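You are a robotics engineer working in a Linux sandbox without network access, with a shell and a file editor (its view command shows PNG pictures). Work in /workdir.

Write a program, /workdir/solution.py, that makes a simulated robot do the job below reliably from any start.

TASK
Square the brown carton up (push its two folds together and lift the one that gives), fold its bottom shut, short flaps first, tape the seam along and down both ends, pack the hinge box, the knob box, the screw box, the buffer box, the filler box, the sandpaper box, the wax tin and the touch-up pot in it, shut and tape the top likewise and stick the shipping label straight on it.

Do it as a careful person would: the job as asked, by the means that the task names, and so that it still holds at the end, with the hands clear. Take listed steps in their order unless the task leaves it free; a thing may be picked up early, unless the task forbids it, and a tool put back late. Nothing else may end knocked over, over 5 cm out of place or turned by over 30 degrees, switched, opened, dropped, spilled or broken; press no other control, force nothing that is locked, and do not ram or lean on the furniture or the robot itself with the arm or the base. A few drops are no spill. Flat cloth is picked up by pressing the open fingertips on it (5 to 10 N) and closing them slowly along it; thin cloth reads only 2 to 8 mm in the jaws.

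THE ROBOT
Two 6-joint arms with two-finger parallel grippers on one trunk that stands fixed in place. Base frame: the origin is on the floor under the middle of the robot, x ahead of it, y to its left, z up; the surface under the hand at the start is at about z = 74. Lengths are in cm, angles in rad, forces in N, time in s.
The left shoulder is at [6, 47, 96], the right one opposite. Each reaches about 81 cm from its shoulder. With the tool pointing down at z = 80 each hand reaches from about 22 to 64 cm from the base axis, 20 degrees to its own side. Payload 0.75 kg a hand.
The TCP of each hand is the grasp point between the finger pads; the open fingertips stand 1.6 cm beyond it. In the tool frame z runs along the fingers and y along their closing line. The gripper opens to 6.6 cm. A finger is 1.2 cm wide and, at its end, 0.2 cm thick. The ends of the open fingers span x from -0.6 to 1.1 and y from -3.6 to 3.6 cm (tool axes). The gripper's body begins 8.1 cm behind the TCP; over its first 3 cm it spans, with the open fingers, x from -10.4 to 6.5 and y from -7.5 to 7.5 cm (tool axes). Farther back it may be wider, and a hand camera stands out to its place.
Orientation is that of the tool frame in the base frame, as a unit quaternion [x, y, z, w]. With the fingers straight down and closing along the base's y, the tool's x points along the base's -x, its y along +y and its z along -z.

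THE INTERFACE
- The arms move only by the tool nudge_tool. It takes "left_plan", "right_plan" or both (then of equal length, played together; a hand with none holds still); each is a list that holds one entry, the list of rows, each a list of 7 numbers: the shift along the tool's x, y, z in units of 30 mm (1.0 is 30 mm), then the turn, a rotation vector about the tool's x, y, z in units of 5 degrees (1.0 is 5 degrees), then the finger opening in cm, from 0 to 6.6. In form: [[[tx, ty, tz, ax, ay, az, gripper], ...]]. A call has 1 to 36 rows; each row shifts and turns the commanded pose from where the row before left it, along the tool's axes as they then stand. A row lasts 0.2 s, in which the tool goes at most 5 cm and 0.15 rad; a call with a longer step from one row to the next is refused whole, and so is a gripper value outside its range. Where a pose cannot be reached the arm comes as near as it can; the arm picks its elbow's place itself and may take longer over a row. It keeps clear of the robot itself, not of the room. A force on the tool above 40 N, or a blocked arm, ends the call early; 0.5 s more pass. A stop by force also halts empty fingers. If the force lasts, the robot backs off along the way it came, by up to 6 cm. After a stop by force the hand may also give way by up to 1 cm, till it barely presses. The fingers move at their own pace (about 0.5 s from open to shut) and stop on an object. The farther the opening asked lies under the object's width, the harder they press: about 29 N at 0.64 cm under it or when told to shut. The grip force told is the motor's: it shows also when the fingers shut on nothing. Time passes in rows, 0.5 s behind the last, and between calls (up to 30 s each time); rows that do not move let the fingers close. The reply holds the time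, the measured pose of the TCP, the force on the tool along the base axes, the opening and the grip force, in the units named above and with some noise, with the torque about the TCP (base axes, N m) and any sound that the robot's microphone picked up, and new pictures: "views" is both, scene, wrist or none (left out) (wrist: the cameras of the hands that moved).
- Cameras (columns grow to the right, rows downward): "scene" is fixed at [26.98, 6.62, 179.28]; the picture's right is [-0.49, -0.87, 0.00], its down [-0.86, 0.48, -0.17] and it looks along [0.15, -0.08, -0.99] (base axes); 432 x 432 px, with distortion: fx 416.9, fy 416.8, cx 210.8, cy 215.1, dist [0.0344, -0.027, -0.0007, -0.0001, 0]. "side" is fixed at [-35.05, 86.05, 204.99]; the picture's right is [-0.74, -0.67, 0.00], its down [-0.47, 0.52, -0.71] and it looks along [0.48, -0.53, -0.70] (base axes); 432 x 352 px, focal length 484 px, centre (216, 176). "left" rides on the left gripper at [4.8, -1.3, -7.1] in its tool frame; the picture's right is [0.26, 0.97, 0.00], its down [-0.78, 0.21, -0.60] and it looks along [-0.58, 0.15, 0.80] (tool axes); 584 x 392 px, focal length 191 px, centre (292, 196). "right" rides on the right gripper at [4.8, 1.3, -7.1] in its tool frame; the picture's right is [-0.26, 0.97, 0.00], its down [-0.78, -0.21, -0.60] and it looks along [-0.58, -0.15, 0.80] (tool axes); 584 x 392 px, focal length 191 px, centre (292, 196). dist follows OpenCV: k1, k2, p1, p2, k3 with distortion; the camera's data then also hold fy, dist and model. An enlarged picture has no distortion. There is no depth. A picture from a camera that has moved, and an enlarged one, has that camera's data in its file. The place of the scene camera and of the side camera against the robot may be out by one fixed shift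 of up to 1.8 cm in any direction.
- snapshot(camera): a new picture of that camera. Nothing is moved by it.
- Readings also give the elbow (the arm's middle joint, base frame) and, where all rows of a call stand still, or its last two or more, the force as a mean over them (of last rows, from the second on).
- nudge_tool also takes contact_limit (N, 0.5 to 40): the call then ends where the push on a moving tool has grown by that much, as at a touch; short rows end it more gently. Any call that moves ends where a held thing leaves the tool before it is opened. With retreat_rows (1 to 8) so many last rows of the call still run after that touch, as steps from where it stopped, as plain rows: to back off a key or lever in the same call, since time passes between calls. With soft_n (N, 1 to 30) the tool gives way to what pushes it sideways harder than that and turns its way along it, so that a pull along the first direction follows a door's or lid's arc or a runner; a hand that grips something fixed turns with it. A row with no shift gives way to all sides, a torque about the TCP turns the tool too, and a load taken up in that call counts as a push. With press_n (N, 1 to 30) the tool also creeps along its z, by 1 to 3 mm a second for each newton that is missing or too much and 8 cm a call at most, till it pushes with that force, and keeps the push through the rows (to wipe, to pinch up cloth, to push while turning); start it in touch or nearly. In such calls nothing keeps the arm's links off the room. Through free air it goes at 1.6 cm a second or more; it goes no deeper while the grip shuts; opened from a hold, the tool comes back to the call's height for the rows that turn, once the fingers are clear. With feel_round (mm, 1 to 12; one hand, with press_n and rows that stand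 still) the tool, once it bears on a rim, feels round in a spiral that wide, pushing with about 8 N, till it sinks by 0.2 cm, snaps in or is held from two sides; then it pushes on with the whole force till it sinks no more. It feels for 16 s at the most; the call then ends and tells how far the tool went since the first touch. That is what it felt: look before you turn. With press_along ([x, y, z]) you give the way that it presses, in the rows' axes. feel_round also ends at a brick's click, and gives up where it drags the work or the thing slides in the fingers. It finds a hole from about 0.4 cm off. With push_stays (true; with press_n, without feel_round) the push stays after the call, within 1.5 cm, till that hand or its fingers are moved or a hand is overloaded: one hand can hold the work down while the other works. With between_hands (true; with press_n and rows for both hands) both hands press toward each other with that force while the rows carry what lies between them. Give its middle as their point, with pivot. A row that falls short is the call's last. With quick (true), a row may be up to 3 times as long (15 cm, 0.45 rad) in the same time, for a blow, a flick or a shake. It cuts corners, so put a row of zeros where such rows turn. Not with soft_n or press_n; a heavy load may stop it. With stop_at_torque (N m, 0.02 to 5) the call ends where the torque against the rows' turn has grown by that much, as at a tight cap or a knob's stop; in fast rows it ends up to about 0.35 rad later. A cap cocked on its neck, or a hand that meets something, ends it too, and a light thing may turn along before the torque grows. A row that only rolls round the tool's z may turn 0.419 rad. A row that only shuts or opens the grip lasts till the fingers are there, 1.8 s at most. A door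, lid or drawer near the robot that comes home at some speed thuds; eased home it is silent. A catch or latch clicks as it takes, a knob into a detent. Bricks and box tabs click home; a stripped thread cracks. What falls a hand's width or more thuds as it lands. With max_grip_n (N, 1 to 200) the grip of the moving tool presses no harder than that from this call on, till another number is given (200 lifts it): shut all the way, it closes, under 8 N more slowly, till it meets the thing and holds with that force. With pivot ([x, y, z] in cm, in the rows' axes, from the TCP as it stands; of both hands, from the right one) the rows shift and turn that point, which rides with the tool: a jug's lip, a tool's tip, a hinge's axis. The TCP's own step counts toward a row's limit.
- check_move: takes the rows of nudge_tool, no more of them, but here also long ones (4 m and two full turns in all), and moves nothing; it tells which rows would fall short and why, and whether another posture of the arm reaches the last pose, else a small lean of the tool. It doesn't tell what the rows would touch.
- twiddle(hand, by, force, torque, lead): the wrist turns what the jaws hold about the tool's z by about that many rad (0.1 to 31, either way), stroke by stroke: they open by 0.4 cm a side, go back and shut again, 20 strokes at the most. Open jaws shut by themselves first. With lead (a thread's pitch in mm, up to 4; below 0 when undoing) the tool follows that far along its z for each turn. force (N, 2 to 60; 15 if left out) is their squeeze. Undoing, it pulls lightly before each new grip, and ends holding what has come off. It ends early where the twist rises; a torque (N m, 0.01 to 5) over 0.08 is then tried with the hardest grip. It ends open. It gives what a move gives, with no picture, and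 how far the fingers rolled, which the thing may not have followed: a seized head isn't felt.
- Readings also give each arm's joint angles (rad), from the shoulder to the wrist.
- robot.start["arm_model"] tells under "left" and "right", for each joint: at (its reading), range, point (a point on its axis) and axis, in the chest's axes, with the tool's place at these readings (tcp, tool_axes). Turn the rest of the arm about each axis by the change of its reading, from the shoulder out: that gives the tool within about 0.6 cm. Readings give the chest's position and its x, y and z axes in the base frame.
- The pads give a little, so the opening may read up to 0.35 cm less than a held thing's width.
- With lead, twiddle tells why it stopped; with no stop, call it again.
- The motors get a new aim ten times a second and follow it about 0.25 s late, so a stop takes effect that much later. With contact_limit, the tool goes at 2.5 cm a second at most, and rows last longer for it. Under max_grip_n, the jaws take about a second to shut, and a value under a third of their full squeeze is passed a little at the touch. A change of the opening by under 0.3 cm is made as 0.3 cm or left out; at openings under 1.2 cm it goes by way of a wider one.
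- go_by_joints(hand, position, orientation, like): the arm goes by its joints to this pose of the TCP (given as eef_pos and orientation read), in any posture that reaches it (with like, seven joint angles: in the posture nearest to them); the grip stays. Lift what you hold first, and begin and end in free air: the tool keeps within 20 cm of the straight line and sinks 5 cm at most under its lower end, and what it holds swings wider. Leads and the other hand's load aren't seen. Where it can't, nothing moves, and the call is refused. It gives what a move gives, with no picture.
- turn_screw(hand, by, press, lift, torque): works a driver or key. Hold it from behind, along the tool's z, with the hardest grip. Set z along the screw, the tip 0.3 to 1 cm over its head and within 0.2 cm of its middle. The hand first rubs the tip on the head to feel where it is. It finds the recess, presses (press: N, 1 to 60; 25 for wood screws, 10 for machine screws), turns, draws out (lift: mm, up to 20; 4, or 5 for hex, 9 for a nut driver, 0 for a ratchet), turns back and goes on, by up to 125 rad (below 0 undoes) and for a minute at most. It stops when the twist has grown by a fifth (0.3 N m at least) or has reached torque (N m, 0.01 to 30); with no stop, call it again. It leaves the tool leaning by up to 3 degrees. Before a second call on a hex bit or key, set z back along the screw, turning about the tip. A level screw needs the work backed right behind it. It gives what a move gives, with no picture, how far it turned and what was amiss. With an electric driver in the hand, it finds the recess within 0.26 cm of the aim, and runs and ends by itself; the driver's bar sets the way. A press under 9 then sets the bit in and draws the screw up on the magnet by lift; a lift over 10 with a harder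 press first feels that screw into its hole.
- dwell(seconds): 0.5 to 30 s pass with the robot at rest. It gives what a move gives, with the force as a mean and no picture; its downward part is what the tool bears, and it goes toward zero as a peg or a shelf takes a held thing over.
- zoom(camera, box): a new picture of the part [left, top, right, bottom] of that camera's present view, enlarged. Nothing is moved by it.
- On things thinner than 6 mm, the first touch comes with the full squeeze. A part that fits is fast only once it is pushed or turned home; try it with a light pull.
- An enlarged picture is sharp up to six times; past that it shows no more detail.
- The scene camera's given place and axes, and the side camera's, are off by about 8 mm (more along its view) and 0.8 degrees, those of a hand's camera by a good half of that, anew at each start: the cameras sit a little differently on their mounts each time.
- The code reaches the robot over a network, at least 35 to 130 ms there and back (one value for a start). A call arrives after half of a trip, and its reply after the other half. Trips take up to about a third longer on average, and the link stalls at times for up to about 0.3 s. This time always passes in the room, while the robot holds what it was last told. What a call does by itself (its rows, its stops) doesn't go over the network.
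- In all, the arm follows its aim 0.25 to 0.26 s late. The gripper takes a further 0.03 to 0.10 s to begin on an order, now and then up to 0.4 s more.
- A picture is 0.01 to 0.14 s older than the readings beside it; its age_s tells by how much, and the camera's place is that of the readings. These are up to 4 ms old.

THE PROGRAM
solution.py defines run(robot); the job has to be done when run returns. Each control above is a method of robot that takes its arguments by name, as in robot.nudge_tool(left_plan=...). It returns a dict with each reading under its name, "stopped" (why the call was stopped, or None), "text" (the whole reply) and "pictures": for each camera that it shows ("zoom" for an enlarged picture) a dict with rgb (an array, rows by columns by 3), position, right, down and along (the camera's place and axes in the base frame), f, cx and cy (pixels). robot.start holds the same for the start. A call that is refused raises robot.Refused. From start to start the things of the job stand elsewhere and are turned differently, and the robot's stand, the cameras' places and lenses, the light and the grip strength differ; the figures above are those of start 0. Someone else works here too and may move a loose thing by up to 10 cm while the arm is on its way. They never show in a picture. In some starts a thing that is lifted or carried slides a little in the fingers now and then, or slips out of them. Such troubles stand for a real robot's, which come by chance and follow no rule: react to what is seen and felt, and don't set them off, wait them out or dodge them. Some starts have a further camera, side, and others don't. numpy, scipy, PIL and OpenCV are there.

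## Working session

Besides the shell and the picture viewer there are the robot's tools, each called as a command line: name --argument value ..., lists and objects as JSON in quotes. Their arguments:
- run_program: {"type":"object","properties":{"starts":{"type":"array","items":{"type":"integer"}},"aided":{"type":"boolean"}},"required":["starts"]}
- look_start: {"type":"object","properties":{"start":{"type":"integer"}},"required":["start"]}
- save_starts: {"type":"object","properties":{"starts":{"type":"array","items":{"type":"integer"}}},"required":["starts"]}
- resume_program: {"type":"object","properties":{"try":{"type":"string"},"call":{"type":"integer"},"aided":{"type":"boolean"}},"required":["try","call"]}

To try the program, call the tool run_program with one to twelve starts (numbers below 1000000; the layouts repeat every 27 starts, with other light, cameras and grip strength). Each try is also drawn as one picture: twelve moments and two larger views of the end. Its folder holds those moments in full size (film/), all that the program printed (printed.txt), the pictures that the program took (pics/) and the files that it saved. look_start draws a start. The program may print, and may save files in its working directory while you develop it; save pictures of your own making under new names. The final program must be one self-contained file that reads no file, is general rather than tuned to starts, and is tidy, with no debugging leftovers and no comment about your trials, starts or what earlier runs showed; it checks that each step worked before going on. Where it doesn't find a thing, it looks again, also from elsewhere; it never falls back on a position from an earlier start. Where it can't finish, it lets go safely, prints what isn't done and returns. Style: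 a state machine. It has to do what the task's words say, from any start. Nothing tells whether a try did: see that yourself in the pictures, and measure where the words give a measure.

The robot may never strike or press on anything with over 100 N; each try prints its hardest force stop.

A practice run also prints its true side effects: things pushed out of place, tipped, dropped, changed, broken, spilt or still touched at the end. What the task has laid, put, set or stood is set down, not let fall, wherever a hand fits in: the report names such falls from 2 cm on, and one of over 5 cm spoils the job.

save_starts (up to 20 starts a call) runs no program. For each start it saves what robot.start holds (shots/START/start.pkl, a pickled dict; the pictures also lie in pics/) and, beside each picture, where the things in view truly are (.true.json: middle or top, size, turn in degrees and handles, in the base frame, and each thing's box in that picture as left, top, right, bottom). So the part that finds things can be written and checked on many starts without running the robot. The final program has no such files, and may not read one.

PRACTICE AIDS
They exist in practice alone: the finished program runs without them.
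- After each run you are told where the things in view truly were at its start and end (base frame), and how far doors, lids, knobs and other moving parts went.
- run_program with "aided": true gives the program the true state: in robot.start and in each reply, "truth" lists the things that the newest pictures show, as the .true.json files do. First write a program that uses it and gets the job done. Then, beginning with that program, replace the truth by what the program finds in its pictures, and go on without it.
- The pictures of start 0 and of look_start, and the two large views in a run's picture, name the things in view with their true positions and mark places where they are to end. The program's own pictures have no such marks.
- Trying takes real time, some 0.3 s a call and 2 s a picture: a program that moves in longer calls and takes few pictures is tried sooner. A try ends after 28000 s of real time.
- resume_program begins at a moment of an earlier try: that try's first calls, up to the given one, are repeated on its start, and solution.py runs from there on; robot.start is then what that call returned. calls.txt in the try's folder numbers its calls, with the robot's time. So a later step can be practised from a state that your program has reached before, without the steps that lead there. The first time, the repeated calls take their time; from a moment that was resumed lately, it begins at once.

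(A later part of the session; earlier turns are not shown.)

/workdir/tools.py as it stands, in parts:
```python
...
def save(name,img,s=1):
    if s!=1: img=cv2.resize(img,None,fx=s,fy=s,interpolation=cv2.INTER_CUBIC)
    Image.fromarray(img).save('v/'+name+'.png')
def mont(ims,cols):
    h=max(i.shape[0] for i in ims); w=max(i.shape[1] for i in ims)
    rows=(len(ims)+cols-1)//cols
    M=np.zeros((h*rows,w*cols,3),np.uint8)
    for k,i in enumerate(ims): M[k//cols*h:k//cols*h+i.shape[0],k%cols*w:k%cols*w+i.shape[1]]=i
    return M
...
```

```bash
cd /workdir; cat > lg.sh <<'E'
#!/bin/bash
# lg.sh runprefix start from-pattern
f=$(ls -d runs/$1*_start$2 | tail -1)/log.txt
awk "/${3:-STATE}/{f=1} f" $f | grep -v "^END" | cut -c1-${4:-190} | head -${5:-60}
E
chmod +x lg.sh; for k in 29 35 47; do echo == $k; ./lg.sh 074 $k "STATE open_up" 230; done;  ./lg.sh 074 29 "STATE clear" 200 24
```

```text
== 29
STATE open_up 20 t 52
  PLAN plan_squaring 3.72 pull 0 shift 6 x 3.3 stop (26, 26, 0) fork (0, 14, 0) 1.1s
21 57 meet_folds:1694 r [43.7 -34.1 80.2] e[-0.5 0.5 -0.2] F[0 0 2] g0.0
22 59 meet_folds:1695 l [44.4 9.3 80.7] e[0. 0.1 0.3] F[8 -5 -3] g0.0
23 60 settle:382 l [44.2 9.1 80.4] e[-0.2 -0. -0. ] F[3 0 3] g0.0 r [44.3 -34.6 80.5] e[0.1 -0. 0.1] F[-6 -1 2] g0.0
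  SEE flat carton True m0.78 moved 0.6 err [0.5 -0.4] -0
26 62 open_up:1708 l [44.9 9.2 73.9] e[0. -0.2 0.5] F[-12 10 12] g0.0 r [45. -34.2 73.8] e[0.3 0.3 0.4] F[-8 -3 7] g0.0
27 64 open_up:1709 l [45.9 8.3 73.8] e[1. 1.3 0.4] F[-13 25 18] g0.0 r [45.2 -33. 73.8] e[0.5 -2. 0.4] F[-17 -24 18] g0.0
  SQUEEZE 25 3.32
28 67 open_up:1714 l [45.9 8.3 73.9] e[1. 1.2 0.5] F[-10 24 15] g0.0 r [45.2 -32.7 77.4] e[0.5 -2.2 -0.1] F[-2 -19 -3] g0.0
29 70 open_up:1714 l [46.2 8.2 73.9] e[0. 0. 0.] F[-2 2 6] g0.0 r [45.5 -32.2 82.3] e[0. 0. 0.] F[3 0 1] g0.0 stopped in row 8 (left hand): the force on the tool passed its limit at 40 N (the readings are from after the stop); the
  NOTE 29 open_up:1714 stopped in row 8 (left hand): the force on the tool passed its limit at 40 N (the readings are from after the stop); the commanded pose is now the measured one
FAIL open_up 29 Trouble('stopped in row 8 (left hand): the force on the tool passed its limit at 40 N (the readings are from after the stop); the commanded pose is now the measured one') 1472
== 35
STATE open_up 32 t 78
  PLAN plan_squaring -5.13 pull 3 shift 6 x 0 stop (14, 36, 0) fork (0, 20, 0) 1.1s
33 84 meet_folds:1694 r [47. -32.7 80.6] e[-0.1 0.5 0.2] F[1 0 2] g0.0
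34 88 meet_folds:1695 l [44.1 10.6 80.6] e[0. 0.1 0.2] F[2 -2 3] g0.0
35 89 settle:382 r [47. -33.3 80.2] e[-0.1 -0.1 -0.2] F[-2 0 2] g0.0
36 90 settle:382 r [47. -33.4 80.2] e[-0.1 -0.2 -0.2] F[-3 0 1] g0.0
37 92 settle:382 l [44.5 10.4 80.6] e[0.4 -0.1 0.2] F[-5 5 2] g0.0 r [47. -33.2 80.3] e[-0.1 -0. -0.2] F[-5 -1 1] g0.0
  SEE flat carton True m0.91 moved 0.3 err [0.5 -0.6] 0
40 94 open_up:1708 l [44.1 10.5 73.8] e[0. -0.2 0.4] F[-2 5 14] g0.0 r [49.9 -31. 77.3] e[1.8 1.9 3.9] F[-14 3 36] g0.0
41 95 open_up:1709 l [44.2 10.3 73.9] e[0. 0. 0.] F[2 -1 8] g0.0 r [50. -30.9 77.4] e[0. 0. 0.] F[3 1 -1] g0.0 stopped in row 2 (right hand): the force on the tool passed its limit at 40 N (the readings are from after the stop); t
  NOTE 41 open_up:1709 stopped in row 2 (right hand): the force on the tool passed its limit at 40 N (the readings are from after the stop); the commanded pose is now the measured one
FAIL open_up 41 Trouble('stopped in row 2 (right hand): the force on the tool passed its limit at 40 N (the readings are from after the stop); the commanded pose is now the measured one') 1472
== 47
STATE open_up 33 t 72
  PLAN plan_squaring -0.25 pull 0 shift 6 x -3.3 stop (26, 40, 0) fork (0, 9, 12) 1.1s
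34 77 meet_folds:1694 r [46.4 -34. 80.2] e[-0.3 0.5 -0.2] F[2 1 2] g0.0
35 80 meet_folds:1695 l [48.3 9.3 80.6] e[0.3 -0. 0.2] F[10 -6 -2] g0.0
36 81 settle:382 l [47.7 9.2 80.3] e[-0.2 -0.1 -0.1] F[9 -6 -3] g0.0 r [47.1 -34.4 80.5] e[0.4 0.1 0.1] F[-7 -1 0] g0.0
37 82 settle:382 l [47.8 9.2 80.4] e[-0.1 -0.1 -0. ] F[0 2 -4] g0.0 r [46.8 -34.5 80.4] e[0.1 -0. -0. ] F[1 1 2] g0.0
  SEE flat carton True m0.87 moved 0.4 err [0.4 0.1] 1
40 84 open_up:1708 l [48.3 9. 74. ] e[0. -0.2 0.6] F[-10 8 10] g0.0 r [47.7 -34.1 74. ] e[0.2 0.4 0.6] F[-15 -4 14] g0.0
41 86 open_up:1709 l [49.2 8.3 74. ] e[0. 0. 0.] F[-1 2 3] g0.0 r [48.2 -33.3 74. ] e[0. 0. 0.] F[-4 -2 4] g0.0 stopped in row 7 (right hand): the force on the tool passed its limit at 40 N (the readings are from after the stop); 
  NOTE 41 open_up:1709 stopped in row 7 (right hand): the force on the tool passed its limit at 40 N (the readings are from after the stop); the commanded pose is now the measured one
FAIL open_up 41 Trouble('stopped in row 7 (right hand): the force on the tool passed its limit at 40 N (the readings are from after the stop); the commanded pose is now the measured one') 1472
STATE clear 8 t 20
  PLAN pick_options knob box [27. 25.] 17 1.2s
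  PLAN plan_setting_aside knob box 7.09 ('left', 0, 0, 0) [27. 25.] -> [58.5 31.5] 1.2s
9 28 park:1490 r [28.1 -33.2 109.9] e[0.1 -0.2 -0.1] F[5 3 3] g6.6
10 33 pick:1657 l [27.3 25.7 81.7] e[0.1 0.2 -0. ] F[1 -1 4] g6.6
  SEE knob box True m0.92 moved 0.0 err [-0. -0.3] 1
12 35 pick:1666 l [27.2 25.6 75.7] e[-0. 0.1 -0. ] F[1 -2 3] g6.6
13 37 pick:1668 l [27.3 25.6 75.6] e[0. 0.1 -0.1] F[0 1 7] g4.7
14 38 pick:1674 l [27.3 25.4 81.9] e[0.1 -0.1 0.2] F[0 0 -6] g4.7
16 47 put_down:1684 l [58.8 31.3 81.5] e[0. -0.2 -0.2] F[-11 4 -2] g4.7
17 49 put_down:1686 l [58.7 31.4 75.6] e[-0. -0. -0.2] F[2 0 5] g4.7
18 50 let_go:1681 l [58.6 31.4 75.4] e[-0.1 -0. -0.4] F[-3 1 1] g6.6
19 52 put_down:1690 l [58.8 31.3 82.1] e[0.1 -0.1 0.4] F[-1 0 -3] g6.6
  SEE knob box True m0.91 moved 0.1 err [0.3 -0.4] 0
  PLAN plan_squaring 3.72 pull 0 shift 6 x 3.3 stop (26, 26, 0) fork (0, 14, 0) 1.2s
STATE open_up 20 t 52
  PLAN plan_squaring 3.72 pull 0 shift 6 x 3.3 stop (26, 26, 0) fork (0, 14, 0) 1.1s
21 57 meet_folds:1694 r [43.7 -34.1 80.2] e[-0.5 0.5 -0.2] F[0 0 2] g0.0
22 59 meet_folds:1695 l [44.4 9.3 80.7] e[0. 0.1 0.3] F[8 -5 -3] g0.0
23 60 settle:382 l [44.2 9.1 80.4] e[-0.2 -0. -0. ] F[3 0 3] g0.0 r [44.3 -34.6 80.5] e[0.1 -0. 0.1] F[-6 -1 2] g0.0
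  SEE flat carton True m0.78 moved 0.6 err [0.5 -0.4] -0
26 62 open_up:1708 l [44.9 9.2 73.9] e[0. -0.2 0.5] F[-12 10 12] g0.0 r [45. -34.2 73.8] e[0.3 0.3 0.4] F[-8 -3 7] g0.0
27 64 open_up:1709 l [45.9 8.3 73.8] e[1. 1.3 0.4] F[-13 25 18] g0.0 r [45.2 -33. 73.8] e[0.5 -2. 0.4] F[-17 -24 18] g0.0
  SQUEEZE 25 3.32
```

```bash
cd /workdir; python3 - <<'E'
from tools import *
ims=[]
for k in (29,35,47):
    ps=sorted(glob.glob('runs/074_start%d/film/*'%k)); ims+=[np.array(Image.open(p).convert('RGB'))[:,120:520] for p in ps[-2:]]
save('a',mont(ims[::2]+ims[1::2],3))
E
```

```text
(no output)
```

View /workdir/v/a.png

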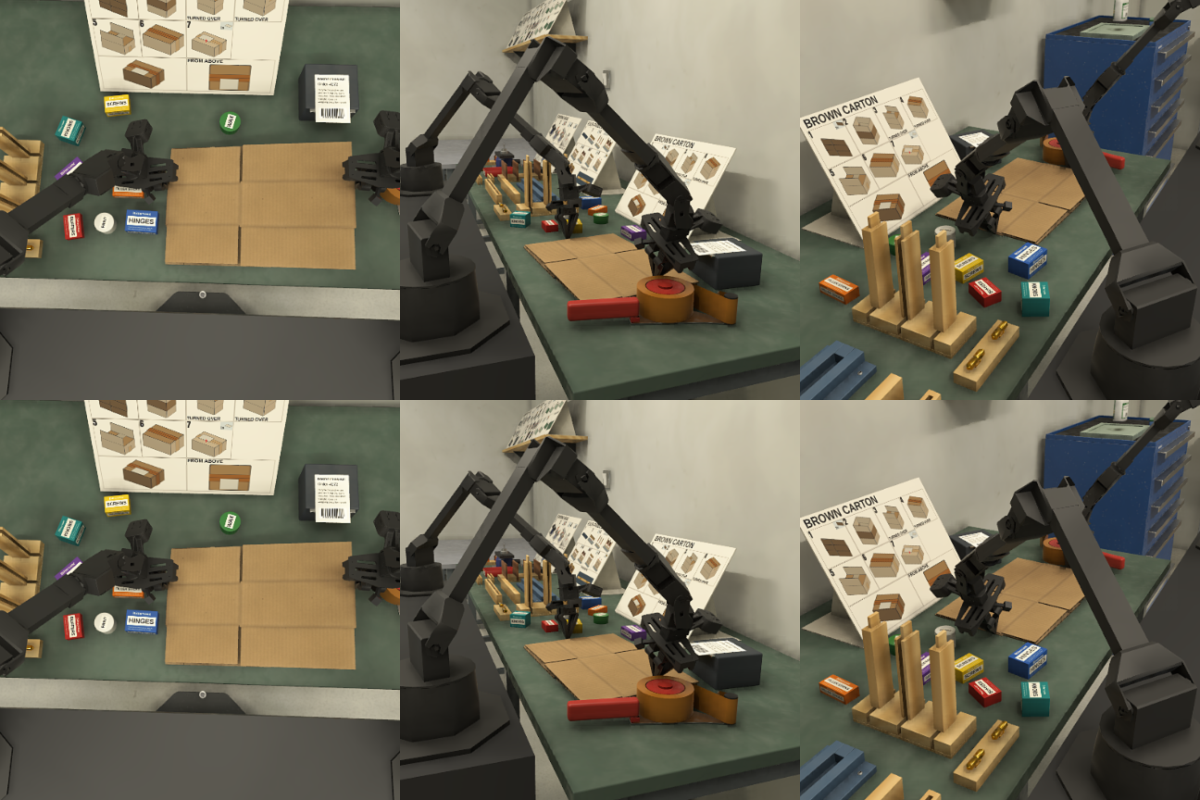

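```bash
cd /workdir; wc -l src/*.py; ls runs | tail -20; grep -n "^class \|^def \|    def " src/a_base.py src/b_shapes.py src/d_plan.py src/e_job.py src/dev.py | cut -c1-150
```

```text
   389 src/a_base.py
   139 src/b_shapes.py
   424 src/c_vision.py
   487 src/d_plan.py
   194 src/dev.py
   659 src/e_job.py
    38 src/kin.py
    31 src/x0.py
  2361 total
065_start2
066_start2
067_start2
068_start2
069_start2
070_start2
071_start2
072_start12
072_start17
072_start2
072_start20
072_start25
072_start8
073_start29
073_start34
073_start36
073_start37
074_start29
074_start35
074_start47
src/a_base.py:20:class Trouble(Exception):
src/a_base.py:26:def vec(*values):
src/a_base.py:33:def unit(v):
src/a_base.py:37:def turn(axis, degrees):
src/a_base.py:41:def rx(degrees):
src/a_base.py:46:def ry(degrees):
src/a_base.py:51:def rz(degrees):
src/a_base.py:56:def sind(degrees):
src/a_base.py:60:def cosd(degrees):
src/a_base.py:64:def heading(v):
src/a_base.py:68:def wrap(degrees, period=360):
src/a_base.py:72:def ramp(value, start, end):
src/a_base.py:76:def rotvec(R):
src/a_base.py:80:def from_rotvec(v):
src/a_base.py:84:def axes(z, x):
src/a_base.py:94:class Pose:
src/a_base.py:95:    def __init__(self, p=(0, 0, 0), R=np.eye(3)):
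src/a_base.py:98:    def __matmul__(self, other):
src/a_base.py:103:    def __add__(self, shift):
src/a_base.py:106:    def inv(self):
src/a_base.py:109:    def ahead(self, cm):
src/a_base.py:112:    def toward(self, other, part):
src/a_base.py:115:    def gap(self, other):
src/a_base.py:121:def tip_at(point, R):
src/a_base.py:126:def on_table(x, y, yaw):
src/a_base.py:139:def shoulder(hand):
src/a_base.py:143:def chain(hand, q):
src/a_base.py:154:def forward(hand, q):
src/a_base.py:158:def postures(hand, pose):
src/a_base.py:173:def inverse(hand, pose, near):
src/a_base.py:179:def slack(q):
src/a_base.py:184:def sag_and_friction(hand, q):
src/a_base.py:194:class Arm:
src/a_base.py:197:    def __init__(self, hand, reading):
src/a_base.py:213:    def read(self, reading):
src/a_base.py:221:    def q(self):
src/a_base.py:225:    def pose(self):
src/a_base.py:230:    def goal(self):
src/a_base.py:235:    def tip(self):
src/a_base.py:238:    def lag(self, q):
src/a_base.py:243:    def learn(self):
src/a_base.py:253:    def resting_command(self):
src/a_base.py:257:    def commands(self, path):
src/a_base.py:269:class Motion:
src/a_base.py:272:    def __init__(self, robot):
src/a_base.py:278:    def take(self, reply):
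src/a_base.py:285:    def play(self, commands, **options):
src/a_base.py:312:    def resume(self, why, ends):
src/a_base.py:328:    def trace(self, paths, free=True, **options):
src/a_base.py:341:    def move(self, speed=3.0, spin=7.0, **options):
src/a_base.py:356:    def swing(self, **options):
src/a_base.py:363:    def settle(self, *hands, within=0.25, tries=3):
src/a_base.py:384:    def jaws(self, rows=3, **options):
src/b_shapes.py:9:class Block:
src/b_shapes.py:12:    def __init__(self, name, pose, half):
src/b_shapes.py:17:    def around(cls, name, pose, points):
src/b_shapes.py:21:    def distance(self, points):
src/b_shapes.py:25:    def excess(self, local):
src/b_shapes.py:29:class Cylinder(Block):
src/b_shapes.py:30:    def excess(self, local):
src/b_shapes.py:34:def lofted(*sections):
src/b_shapes.py:54:def fingers(opening):
src/b_shapes.py:60:def hull(opening):
src/b_shapes.py:65:def corners(low, high):
src/b_shapes.py:69:def patch(x0, x1, y0, y1):
src/b_shapes.py:75:def drum(centre, radius, low, high):
src/b_shapes.py:79:def flap_pose(top, end, side, degrees):
src/b_shapes.py:88:class Carton:
src/b_shapes.py:92:    def __init__(self, stance, x, y, yaw, shear=0.0, *flaps):
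src/b_shapes.py:101:    def folded(self, *flaps):
src/b_shapes.py:104:    def sheared(self, shear, turned=0):
src/b_shapes.py:109:    def panels(self):
src/b_shapes.py:122:    def shapes(self):
src/b_shapes.py:126:    def blocks(self):
src/b_shapes.py:130:    def points(self):
src/d_plan.py:11:def clearance(points, obstacles):
src/d_plan.py:21:def arm_points(hand, q, opening, load=None):
src/d_plan.py:27:def arm_blocks(arm):
src/d_plan.py:34:def ease(q):
src/d_plan.py:39:def soft(share):
src/d_plan.py:44:def rate(hand, poses, opening=0, obstacles=(), posture=0, enough=1.5):
src/d_plan.py:57:def best_of(options, merit):
src/d_plan.py:62:def joint_line(*stops):
src/d_plan.py:69:def raised(hand, q, height):
src/d_plan.py:78:def route(arm, goal, obstacles):
src/d_plan.py:82:    def room(q):
src/d_plan.py:85:    def shortfall(path):
src/d_plan.py:91:    def detours():
src/d_plan.py:120:def stance(x, y, z, head, pitch, roll=0):
src/d_plan.py:136:def vantage(arm, target, eyes, obstacles):
src/d_plan.py:138:    def pose(eye, roll):
src/d_plan.py:142:    def merit(eye, roll):
src/d_plan.py:150:def eyes_above(hand, target, distance):
src/d_plan.py:157:class Squaring:
src/d_plan.py:162:    def __init__(self, blank, start, pull, shift, x=0.0):
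src/d_plan.py:168:    def frame(self, angle):
src/d_plan.py:172:    def carton(self, angle, reached=0):
src/d_plan.py:176:    def stop(self, angle, out=0.0):
src/d_plan.py:184:    def lead(self, angle, out=0.0, reached=0):
src/d_plan.py:198:    def angles(self, last, step):
src/d_plan.py:201:    def stop_way(self):
src/d_plan.py:205:    def lead_way(self):
src/d_plan.py:210:    def sweep(self):
src/d_plan.py:214:    def choose_styles(self, obstacles):
src/d_plan.py:215:        def left(*style):
src/d_plan.py:219:        def right(*style):
src/d_plan.py:229:def plan_squaring(blank, start, obstacles):
src/d_plan.py:231:    def place(pull, shift):
src/d_plan.py:242:def end_tool(hand, tilt):
src/d_plan.py:247:class Standing:
src/d_plan.py:252:    def __init__(self, carton, goal, swing, lift, early):
src/d_plan.py:258:    def approach(self):
src/d_plan.py:262:    def tops(self):
src/d_plan.py:267:    def carry(self):
src/d_plan.py:270:    def merit(self, obstacles):
src/d_plan.py:276:def plan_standing(carton, work, obstacles):
src/d_plan.py:277:    def plan(swing, lift, early, yaw):
src/d_plan.py:291:def short_pusher(carton, hand, inward, up, gap=6.4, squared=0.0):
src/d_plan.py:298:def long_pusher(top, hand, angle, out=0.0, radius=6.3, shift=(0, 0, 0)):
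src/d_plan.py:307:def seam_holder(top, up):
src/d_plan.py:317:def gun_at(top, y, z, lean):
src/d_plan.py:323:def plan_gun_grip(gun, obstacles):
src/d_plan.py:324:    def grip(twist, pitch):
src/d_plan.py:333:def plan_tape_start(top, obstacles):
src/d_plan.py:335:    def merit(lean):
src/d_plan.py:343:def squeezers(bottom, out, aslant=0.0, steep=0.0):
src/d_plan.py:354:def needed_room(work, packing):
src/d_plan.py:373:def item_grip(item, pitch, yaw=0.0, lean=0.0):
src/d_plan.py:380:def wide_for(item, spare=2.2):
src/d_plan.py:384:def pick_options(item, obstacles):
src/d_plan.py:389:        def merit(yaw, off, lean):
src/d_plan.py:402:def in_slot(foot, item, place, facing, lean, nod):
src/d_plan.py:409:def way_into(foot, hand, place, release):
src/d_plan.py:418:def plan_packing(item, picks, foot, place, obstacles):
src/d_plan.py:420:    def merit(pick, facing, lean, nod):
src/d_plan.py:433:def plan_setting_aside(item, busy, clutter, obstacles):
src/d_plan.py:451:            def merit(aside):
src/d_plan.py:467:def label_tool(sheet, swing, pitch, up=0.0, ahead=0.0):
src/d_plan.py:472:def label_place(top):
src/d_plan.py:476:def plan_label(label, top, obstacles, carton):
src/d_plan.py:480:    def merit(swing, pitch):
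src/e_job.py:8:class Worker:
src/e_job.py:11:    def __init__(self, robot):
src/e_job.py:19:    def obstacles(self, *without):
src/e_job.py:27:    def go(self, **options):
src/e_job.py:32:    def push(self, speed=1.0, **options):
src/e_job.py:35:    def jaws(self, **openings):
src/e_job.py:39:    def travel(self, hand, pose, grip=None, posture=0):
src/e_job.py:48:    def park(self, *hands):
src/e_job.py:53:    def see(self, *hands):
src/e_job.py:62:    def look_at(self, hand, target, eyes):
src/e_job.py:70:    def search(self, thing, views, near=None):
src/e_job.py:77:    def follow(self, thing, views):
src/e_job.py:85:    def locate(self, thing, views=()):
src/e_job.py:105:    def view_carton(self, hands, leans):
src/e_job.py:114:    def measure_carton(self, *guesses, hands=tuple(SIDE), loose=(12, 12, 12, 12)):
src/e_job.py:129:    def holds(self, hand, least, most):
src/e_job.py:135:class Job(Worker):
src/e_job.py:138:    def __init__(self, robot):
src/e_job.py:146:    def tick(self, step):
src/e_job.py:151:    def survey(self):
src/e_job.py:173:    def choose_workplace(self):
src/e_job.py:180:    def clear(self):
src/e_job.py:192:    def make_room(self):
src/e_job.py:200:    def set_aside(self, items, *busy):
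src/e_job.py:214:    def pick(self, item, hand, pitch, yaw, lean):
src/e_job.py:238:    def let_go(self, item, hand, spare):
src/e_job.py:244:    def put_down(self, item, hand, release, place):
src/e_job.py:254:    def meet_folds(self, plan):
src/e_job.py:259:    def open_up(self):
src/e_job.py:282:    def square(self):
src/e_job.py:298:    def assess(self):
src/e_job.py:323:    def stand(self):
src/e_job.py:342:    def clamp_short_flaps(self, *hands):
src/e_job.py:355:    def fold_short(self):
src/e_job.py:380:    def fold_long(self):
src/e_job.py:397:    def fetch_gun(self):
src/e_job.py:421:    def measure_gun(self):
src/e_job.py:430:    def tape(self):
src/e_job.py:435:        def roll(*way, speed=0.8):
src/e_job.py:438:        def stick(count, y, z, lean, normal, depth):
src/e_job.py:475:    def return_gun(self):
src/e_job.py:489:    def check_seam(self):
src/e_job.py:496:    def turn_over(self):
src/e_job.py:502:        def carry(*steps, **options):
src/e_job.py:535:    def squeeze(self):
src/e_job.py:539:    def free_places(self, item):
src/e_job.py:548:    def pack(self):
src/e_job.py:571:    def stow(self, item, pick, place, style):
src/e_job.py:584:    def check_stowed(self, item, hand):
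src/e_job.py:589:    def take_label(self):
src/e_job.py:609:    def lay_label(self):
src/e_job.py:613:        def tool(*step):
src/e_job.py:627:    def press_label(self):
src/e_job.py:644:    def find_laid_label(self):
src/e_job.py:657:    def finish(self):
src/dev.py:11:def say(*a): print(re.sub(r'\[ +','[',re.sub(r'(?<=\S) +',' ',' '.join(map(str,a)))),file=LOG)
src/dev.py:13:class Rec:
src/dev.py:14:    def __init__(s,robot):
src/dev.py:16:    def see(s,r):
src/dev.py:19:    def __getattr__(s,name):
src/dev.py:22:        def g(**k):
src/dev.py:25:def logged(name,show):
src/dev.py:27:    def g(*a,**k):
src/dev.py:39:def route(arm,goal,obstacles):
src/dev.py:45:class DevMotion(Motion):
src/dev.py:47:    def trace(s,paths,**o):
src/dev.py:67:    def play(s,commands,**o):
src/dev.py:79:def where():
src/dev.py:83:class DevJob(Job):
src/dev.py:85:    def __init__(s,robot):
src/dev.py:87:    def true(s,name,fresh=12):
src/dev.py:89:    def err(s,thing):
src/dev.py:94:    def carton_truth(s,c):
src/dev.py:103:    def keep(s,tag,views,*more):
src/dev.py:109:    def save(s):
src/dev.py:115:    def restore(s,run,n):
src/dev.py:122:    def search(s,thing,views,near=None):
src/dev.py:126:    def follow(s,thing,views):
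src/dev.py:131:    def check_stowed(s,item,hand):
src/dev.py:134:    def squeeze(s):
src/dev.py:138:def fit_carton(views,guesses,loose=(12,12,12,12)):
src/dev.py:142:def fit_hanging_gun(views,gun,tool,hanging):
src/dev.py:148:class DryJob(DevJob):
src/dev.py:149:    def survey(s):
src/dev.py:167:    def see(s,*hands): return [None]
src/dev.py:168:    def locate(s,thing,views=()): pass
src/dev.py:169:    def holds(s,*a): return True
src/dev.py:170:    def squeeze(s): return 22
src/dev.py:171:    def check_stowed(s,*a): pass
src/dev.py:172:    def save(s): pass
src/dev.py:174:    def fit_carton(views,guesses,loose=None):
src/dev.py:177:    def fit_hanging_gun(views,gun,tool,hanging):
src/dev.py:180:    def refit(views,thing): return thing.pose,1
src/dev.py:183:def run(robot):
```

```bash
cd /workdir; sed -n 1,19p src/a_base.py; sed -n 92,137p src/a_base.py; sed -n 179,389p src/a_base.py
```

```text
"""Square up, tape, pack, seal and label the brown carton. Lengths in cm, base frame."""
import re
from collections import Counter, namedtuple
from functools import lru_cache
from itertools import product

import cv2
import numpy as np
from scipy import ndimage
from scipy.spatial import cKDTree
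from scipy.spatial.transform import Rotation

LEFT, RIGHT = "left", "right"
SIDE = {LEFT: -1, RIGHT: 1}
TABLE = 74.0
TIP = 1.6
OPEN = 6.6




class Pose:
    def __init__(self, p=(0, 0, 0), R=np.eye(3)):
        self.p, self.R = np.array(p, float), np.array(R, float)

    def __matmul__(self, other):
        if isinstance(other, Pose):
            return Pose(self.p + self.R @ other.p, self.R @ other.R)
        return np.asarray(other, float) @ self.R.T + self.p

    def __add__(self, shift):
        return Pose(self.p + shift, self.R)

    def inv(self):
        return Pose(-self.R.T @ self.p, self.R.T)

    def ahead(self, cm):
        return self + self.R[:, 2] * cm

    def toward(self, other, part):
        return Pose(self.p + (other.p - self.p) * part, self.R @ from_rotvec(rotvec(self.R.T @ other.R) * part))

    def gap(self, other):
        """Distance in cm and angle in degrees to the other pose."""
        cosine = np.clip((np.trace(self.R.T @ other.R) - 1) / 2, -1, 1)
        return np.linalg.norm(self.p - other.p), np.degrees(np.arccos(cosine))


def tip_at(point, R):
    """The tool pose that has its fingertips at the point."""
    return Pose(point, R).ahead(-TIP)


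def on_table(x, y, yaw):
    return Pose((x, y, TABLE), rz(yaw))


# ---------------------------------------------------------------- kinematics (joint angles in degrees)

UPPER_ARM = vec(6, 0, 30)
FOREARM, HAND = 30.0, 20.0
JOINT_LOW = vec(-175, -104, 2, -175, -105, -175)
JOINT_HIGH = vec(175, 70, 178, 175, 126, 175)
FLANGE = np.array([[0, 0, 1], [0, 1, 0], [-1, 0, 0.0]])

def slack(q):
    """Degrees left to the nearest joint limit, the stretched elbow counting as one."""
    return min((q - JOINT_LOW).min(), (JOINT_HIGH - q).min(), q[2] - 28)


def sag_and_friction(hand, q):
    """By how many degrees gravity pulls the joints off their command and friction holds them back."""
    elbow, wrist, tool = chain(hand, q)
    outward = rz(SIDE[hand] * q[0])[:, 0]
    load = (0.5 * elbow + 0.6 * wrist + 0.3 * tool.p - 1.4 * shoulder(hand)) @ outward / 50
    return vec(0, 1.16 * load - 0.4, 0, 0, 0.1, 0), vec(0.15, 0.33 + 0.79 * abs(load), 0.55, 0.3, 0.3, 0.3)


# ---------------------------------------------------------------- motion

class Arm:
    """One arm: its calibration, where it is and what it has been told."""

    def __init__(self, hand, reading):
        self.hand = hand
        self.offsets = np.zeros(6)
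        self.play = np.zeros(6)
        self.mount = Pose()
        self.load = None
        self.gain = np.ones(3)
        self.way = np.zeros(6)
        self.bias = np.zeros(6)
        self.traits = np.tile(vec(0, 1), (6, 1))
        self.doubt = np.tile(np.diag([0.2, 0.3]) ** 2, (6, 1, 1))
        self.read(reading)
        self.grip = min(OPEN, self.opening)
        self.command = self.reported
        self.aim = self.joints.copy()

    def read(self, reading):
        name = self.hand + "_"
        self.joints = np.degrees(np.array(reading[name + "joint angles"])[[0, 1, 3, 4, 5, 6]])
        self.reported = Pose(reading[name + "eef_pos"], Rotation.from_quat(reading[name + "orientation"]).as_matrix())
        self.opening = reading[name + "opening"]
        self.force = np.array(reading[name + "force"])

    @property
    def q(self):
        return self.joints + self.offsets

    @property
    def pose(self):
        """Where the tool truly is."""
        return forward(self.hand, self.q)

    @property
    def goal(self):
        """Where the tool was last sent."""
        return forward(self.hand, self.aim + self.offsets)

    @property
    def tip(self):
        return self.pose.ahead(TIP).p

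    def lag(self, q):
        """How far the joints rest from their command, given the way they last moved."""
        sag, friction = sag_and_friction(self.hand, q)
        return sag + self.traits[:, 0] - self.way * friction * self.traits[:, 1]

    def learn(self):
        """After a move through free air: refines each joint's sag and friction."""
        friction = sag_and_friction(self.hand, self.joints)[1]
        for j, miss in enumerate(self.joints - self.aim + self.bias):
            if abs(self.way[j]) == 1 and abs(miss) < 1.3:
                row = vec(1, -self.way[j] * friction[j])
                gain = self.doubt[j] @ row / (row @ self.doubt[j] @ row + 0.25 ** 2)
                self.traits[j] += gain * miss
                self.doubt[j] += np.diag([0.04, 0.02]) ** 2 - np.outer(gain, row @ self.doubt[j])

    def resting_command(self):
        """The command under which the arm would rest where it is."""
        return forward(self.hand, self.joints - self.lag(self.joints))

    def commands(self, path):
        """Tool commands that lead the joints along a path of true joint angles, in spite of friction."""
        poses = []
        for q in path:
            q = q - self.offsets
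            self.way = np.clip(self.way + (q - self.aim) / 0.15, -1, 1)
            self.bias *= np.exp(-np.abs(q - self.aim).max() / 25)
            self.aim = q
            poses.append(forward(self.hand, q - self.lag(q) - self.bias))
        return poses


class Motion:
    """Moves one or both hands along paths of true tool poses."""

    def __init__(self, robot):
        self.robot = robot
        self.reply = robot.start
        self.heard = Counter()
        self.arms = {hand: Arm(hand, robot.start) for hand in SIDE}

    def take(self, reply):
        self.reply = reply
        self.heard.update(re.findall(r"\w+", " ".join(re.findall(r"heard:(.*)", reply["text"]))))
        for arm in self.arms.values():
            arm.read(reply)
        return reply

    def play(self, commands, **options):
        """Sends tool commands row by row; returns why the robot stopped, or None."""
        rows = {hand: [] for hand in commands}
        ends = {hand: [self.arms[hand].command] for hand in commands}
        for step in zip(*commands.values()):
            gaps = [ends[hand][-1].gap(pose) for hand, pose in zip(commands, step)]
            parts = int(max(max(cm / 4.8, angle / 8.3) for cm, angle in gaps)) + 1
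            for hand, pose in zip(commands, step):
                first = ends[hand][-1]
                for k in range(1, parts + 1):
                    ends[hand].append(first.toward(pose, k / parts))
                    change = ends[hand][-2].inv() @ ends[hand][-1]
                    rows[hand].append([*(change.p / 3), *(np.degrees(rotvec(change.R)) / 5), self.arms[hand].grip])
        count = len(next(iter(rows.values())))
        size = -(-count // -(-count // 36))
        for first in range(0, count, size):
            plans = {hand + "_plan": [np.array(rows[hand][first:first + size]).tolist()] for hand in rows}
            reply = self.take(self.robot.nudge_tool(**plans, **options))
            short = re.search(r".*out of reach.*", reply["text"])
            stopped = reply["stopped"] or short and short.group()
            if stopped:
                self.resume(stopped, {hand: poses[first:first + size + 1] for hand, poses in ends.items()})
                return stopped
        for hand in commands:
            self.arms[hand].command = ends[hand][-1]
        return None

    def resume(self, why, ends):
        """Finds where the commands stand after a stop."""
        row = re.search(r"row (\d+)", why)
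        for hand, poses in ends.items():
            arm = self.arms[hand]
            k = min(int(row.group(1)), len(poses) - 1) if row else 0
            arm.command = arm.reported
            if "out of reach" in why:
                arm.command = arm.resting_command() if hand + " hand out of reach" in self.reply["text"] else poses[k]
            elif row and "row's line" in why:
                way = poses[k].p - poses[k - 1].p
                arm.command = poses[k]
                if np.linalg.norm(way) > 0.02:
                    arm.command = poses[k] + unit(way) * (unit(way) @ (arm.reported.p - poses[k].p))
            arm.aim = arm.joints.copy()

    def trace(self, paths, free=True, **options):
        """Follows paths of true joint angles, one row for each entry; `free` if nothing pushes back."""
        joints = np.stack([np.vstack([self.arms[hand].aim + self.arms[hand].offsets, path])
                           for hand, path in paths.items()])
        parts = np.ceil(np.abs(np.diff(joints, axis=1)).max(axis=(0, 2)) / 11 + 1e-6).astype(int)
        stopped = self.play({hand: self.arms[hand].commands(
            [q for a, b, n in zip(path, path[1:], parts) for q in np.linspace(a, b, n + 1)[1:]])
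            for hand, path in zip(paths, joints)}, **options)
        if free and not stopped:
            for hand in paths:
                self.arms[hand].learn()
        return stopped

    def move(self, speed=3.0, spin=7.0, **options):
        """Goes straight through the tool poses given as left= and right=, at `speed` cm a row."""
        legs = {hand: options.pop(hand) for hand in SIDE if hand in options}
        legs = {hand: [self.arms[hand].goal] + ([way] if isinstance(way, Pose) else list(way))
                for hand, way in legs.items()}
        paths = {hand: [self.arms[hand].aim + self.arms[hand].offsets] for hand in legs}
        for k in range(max(map(len, legs.values())) - 1):
            pairs = {hand: (way[min(k, len(way) - 1)], way[min(k + 1, len(way) - 1)]) for hand, way in legs.items()}
            gaps = [a.gap(b) for a, b in pairs.values()]
            count = max(1, int(np.ceil(max(max(cm / speed, angle / spin) for cm, angle in gaps) - 1e-3)))
            for hand, (a, b) in pairs.items():
                for i in range(1, count + 1):
                    paths[hand].append(inverse(hand, a.toward(b, i / count), paths[hand][-1]))
        return self.trace({hand: path[1:] for hand, path in paths.items()}, **options)

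    def swing(self, **options):
        """Goes by the joints to the true joint angles given as left= and right=."""
        goals = {hand: options.pop(hand) for hand in SIDE if hand in options}
        starts = {hand: self.arms[hand].aim + self.arms[hand].offsets for hand in goals}
        count = max(int(np.max(np.abs(goals[hand] - starts[hand]) / vec(4, 4, 5, 7, 7, 8))) + 1 for hand in goals)
        return self.trace({hand: np.linspace(starts[hand], goals[hand], count + 1)[1:] for hand in goals}, **options)

    def settle(self, *hands, within=0.25, tries=3):
        """In free air: takes out what is left between each tool and its goal."""
        for _ in range(tries):
            commands = {}
            for hand in hands:
                arm = self.arms[hand]
                cm, angle = arm.pose.gap(arm.goal)
                error = arm.joints - arm.aim
                if cm > 1.5 or angle > 3:
                    arm.command = arm.resting_command()
                    arm.bias = np.zeros(6)
                elif cm > within or angle > 5 * within:
                    arm.bias = np.clip(arm.bias + 0.8 * error, -2, 2)
                else:
                    continue
                arm.way = np.where(np.abs(error) > 0.3, -0.8 * np.sign(error), arm.way)
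                commands[hand] = arm.commands([arm.aim + arm.offsets] * 2)
            if not commands:
                return
            self.play(commands)

    def jaws(self, rows=3, **options):
        """Sets the finger openings given as left= and right=."""
        hands = [hand for hand in SIDE if hand in options]
        for hand in hands:
            self.arms[hand].grip = options.pop(hand)
        return self.play({hand: [self.arms[hand].command] * rows for hand in hands}, **options)
```

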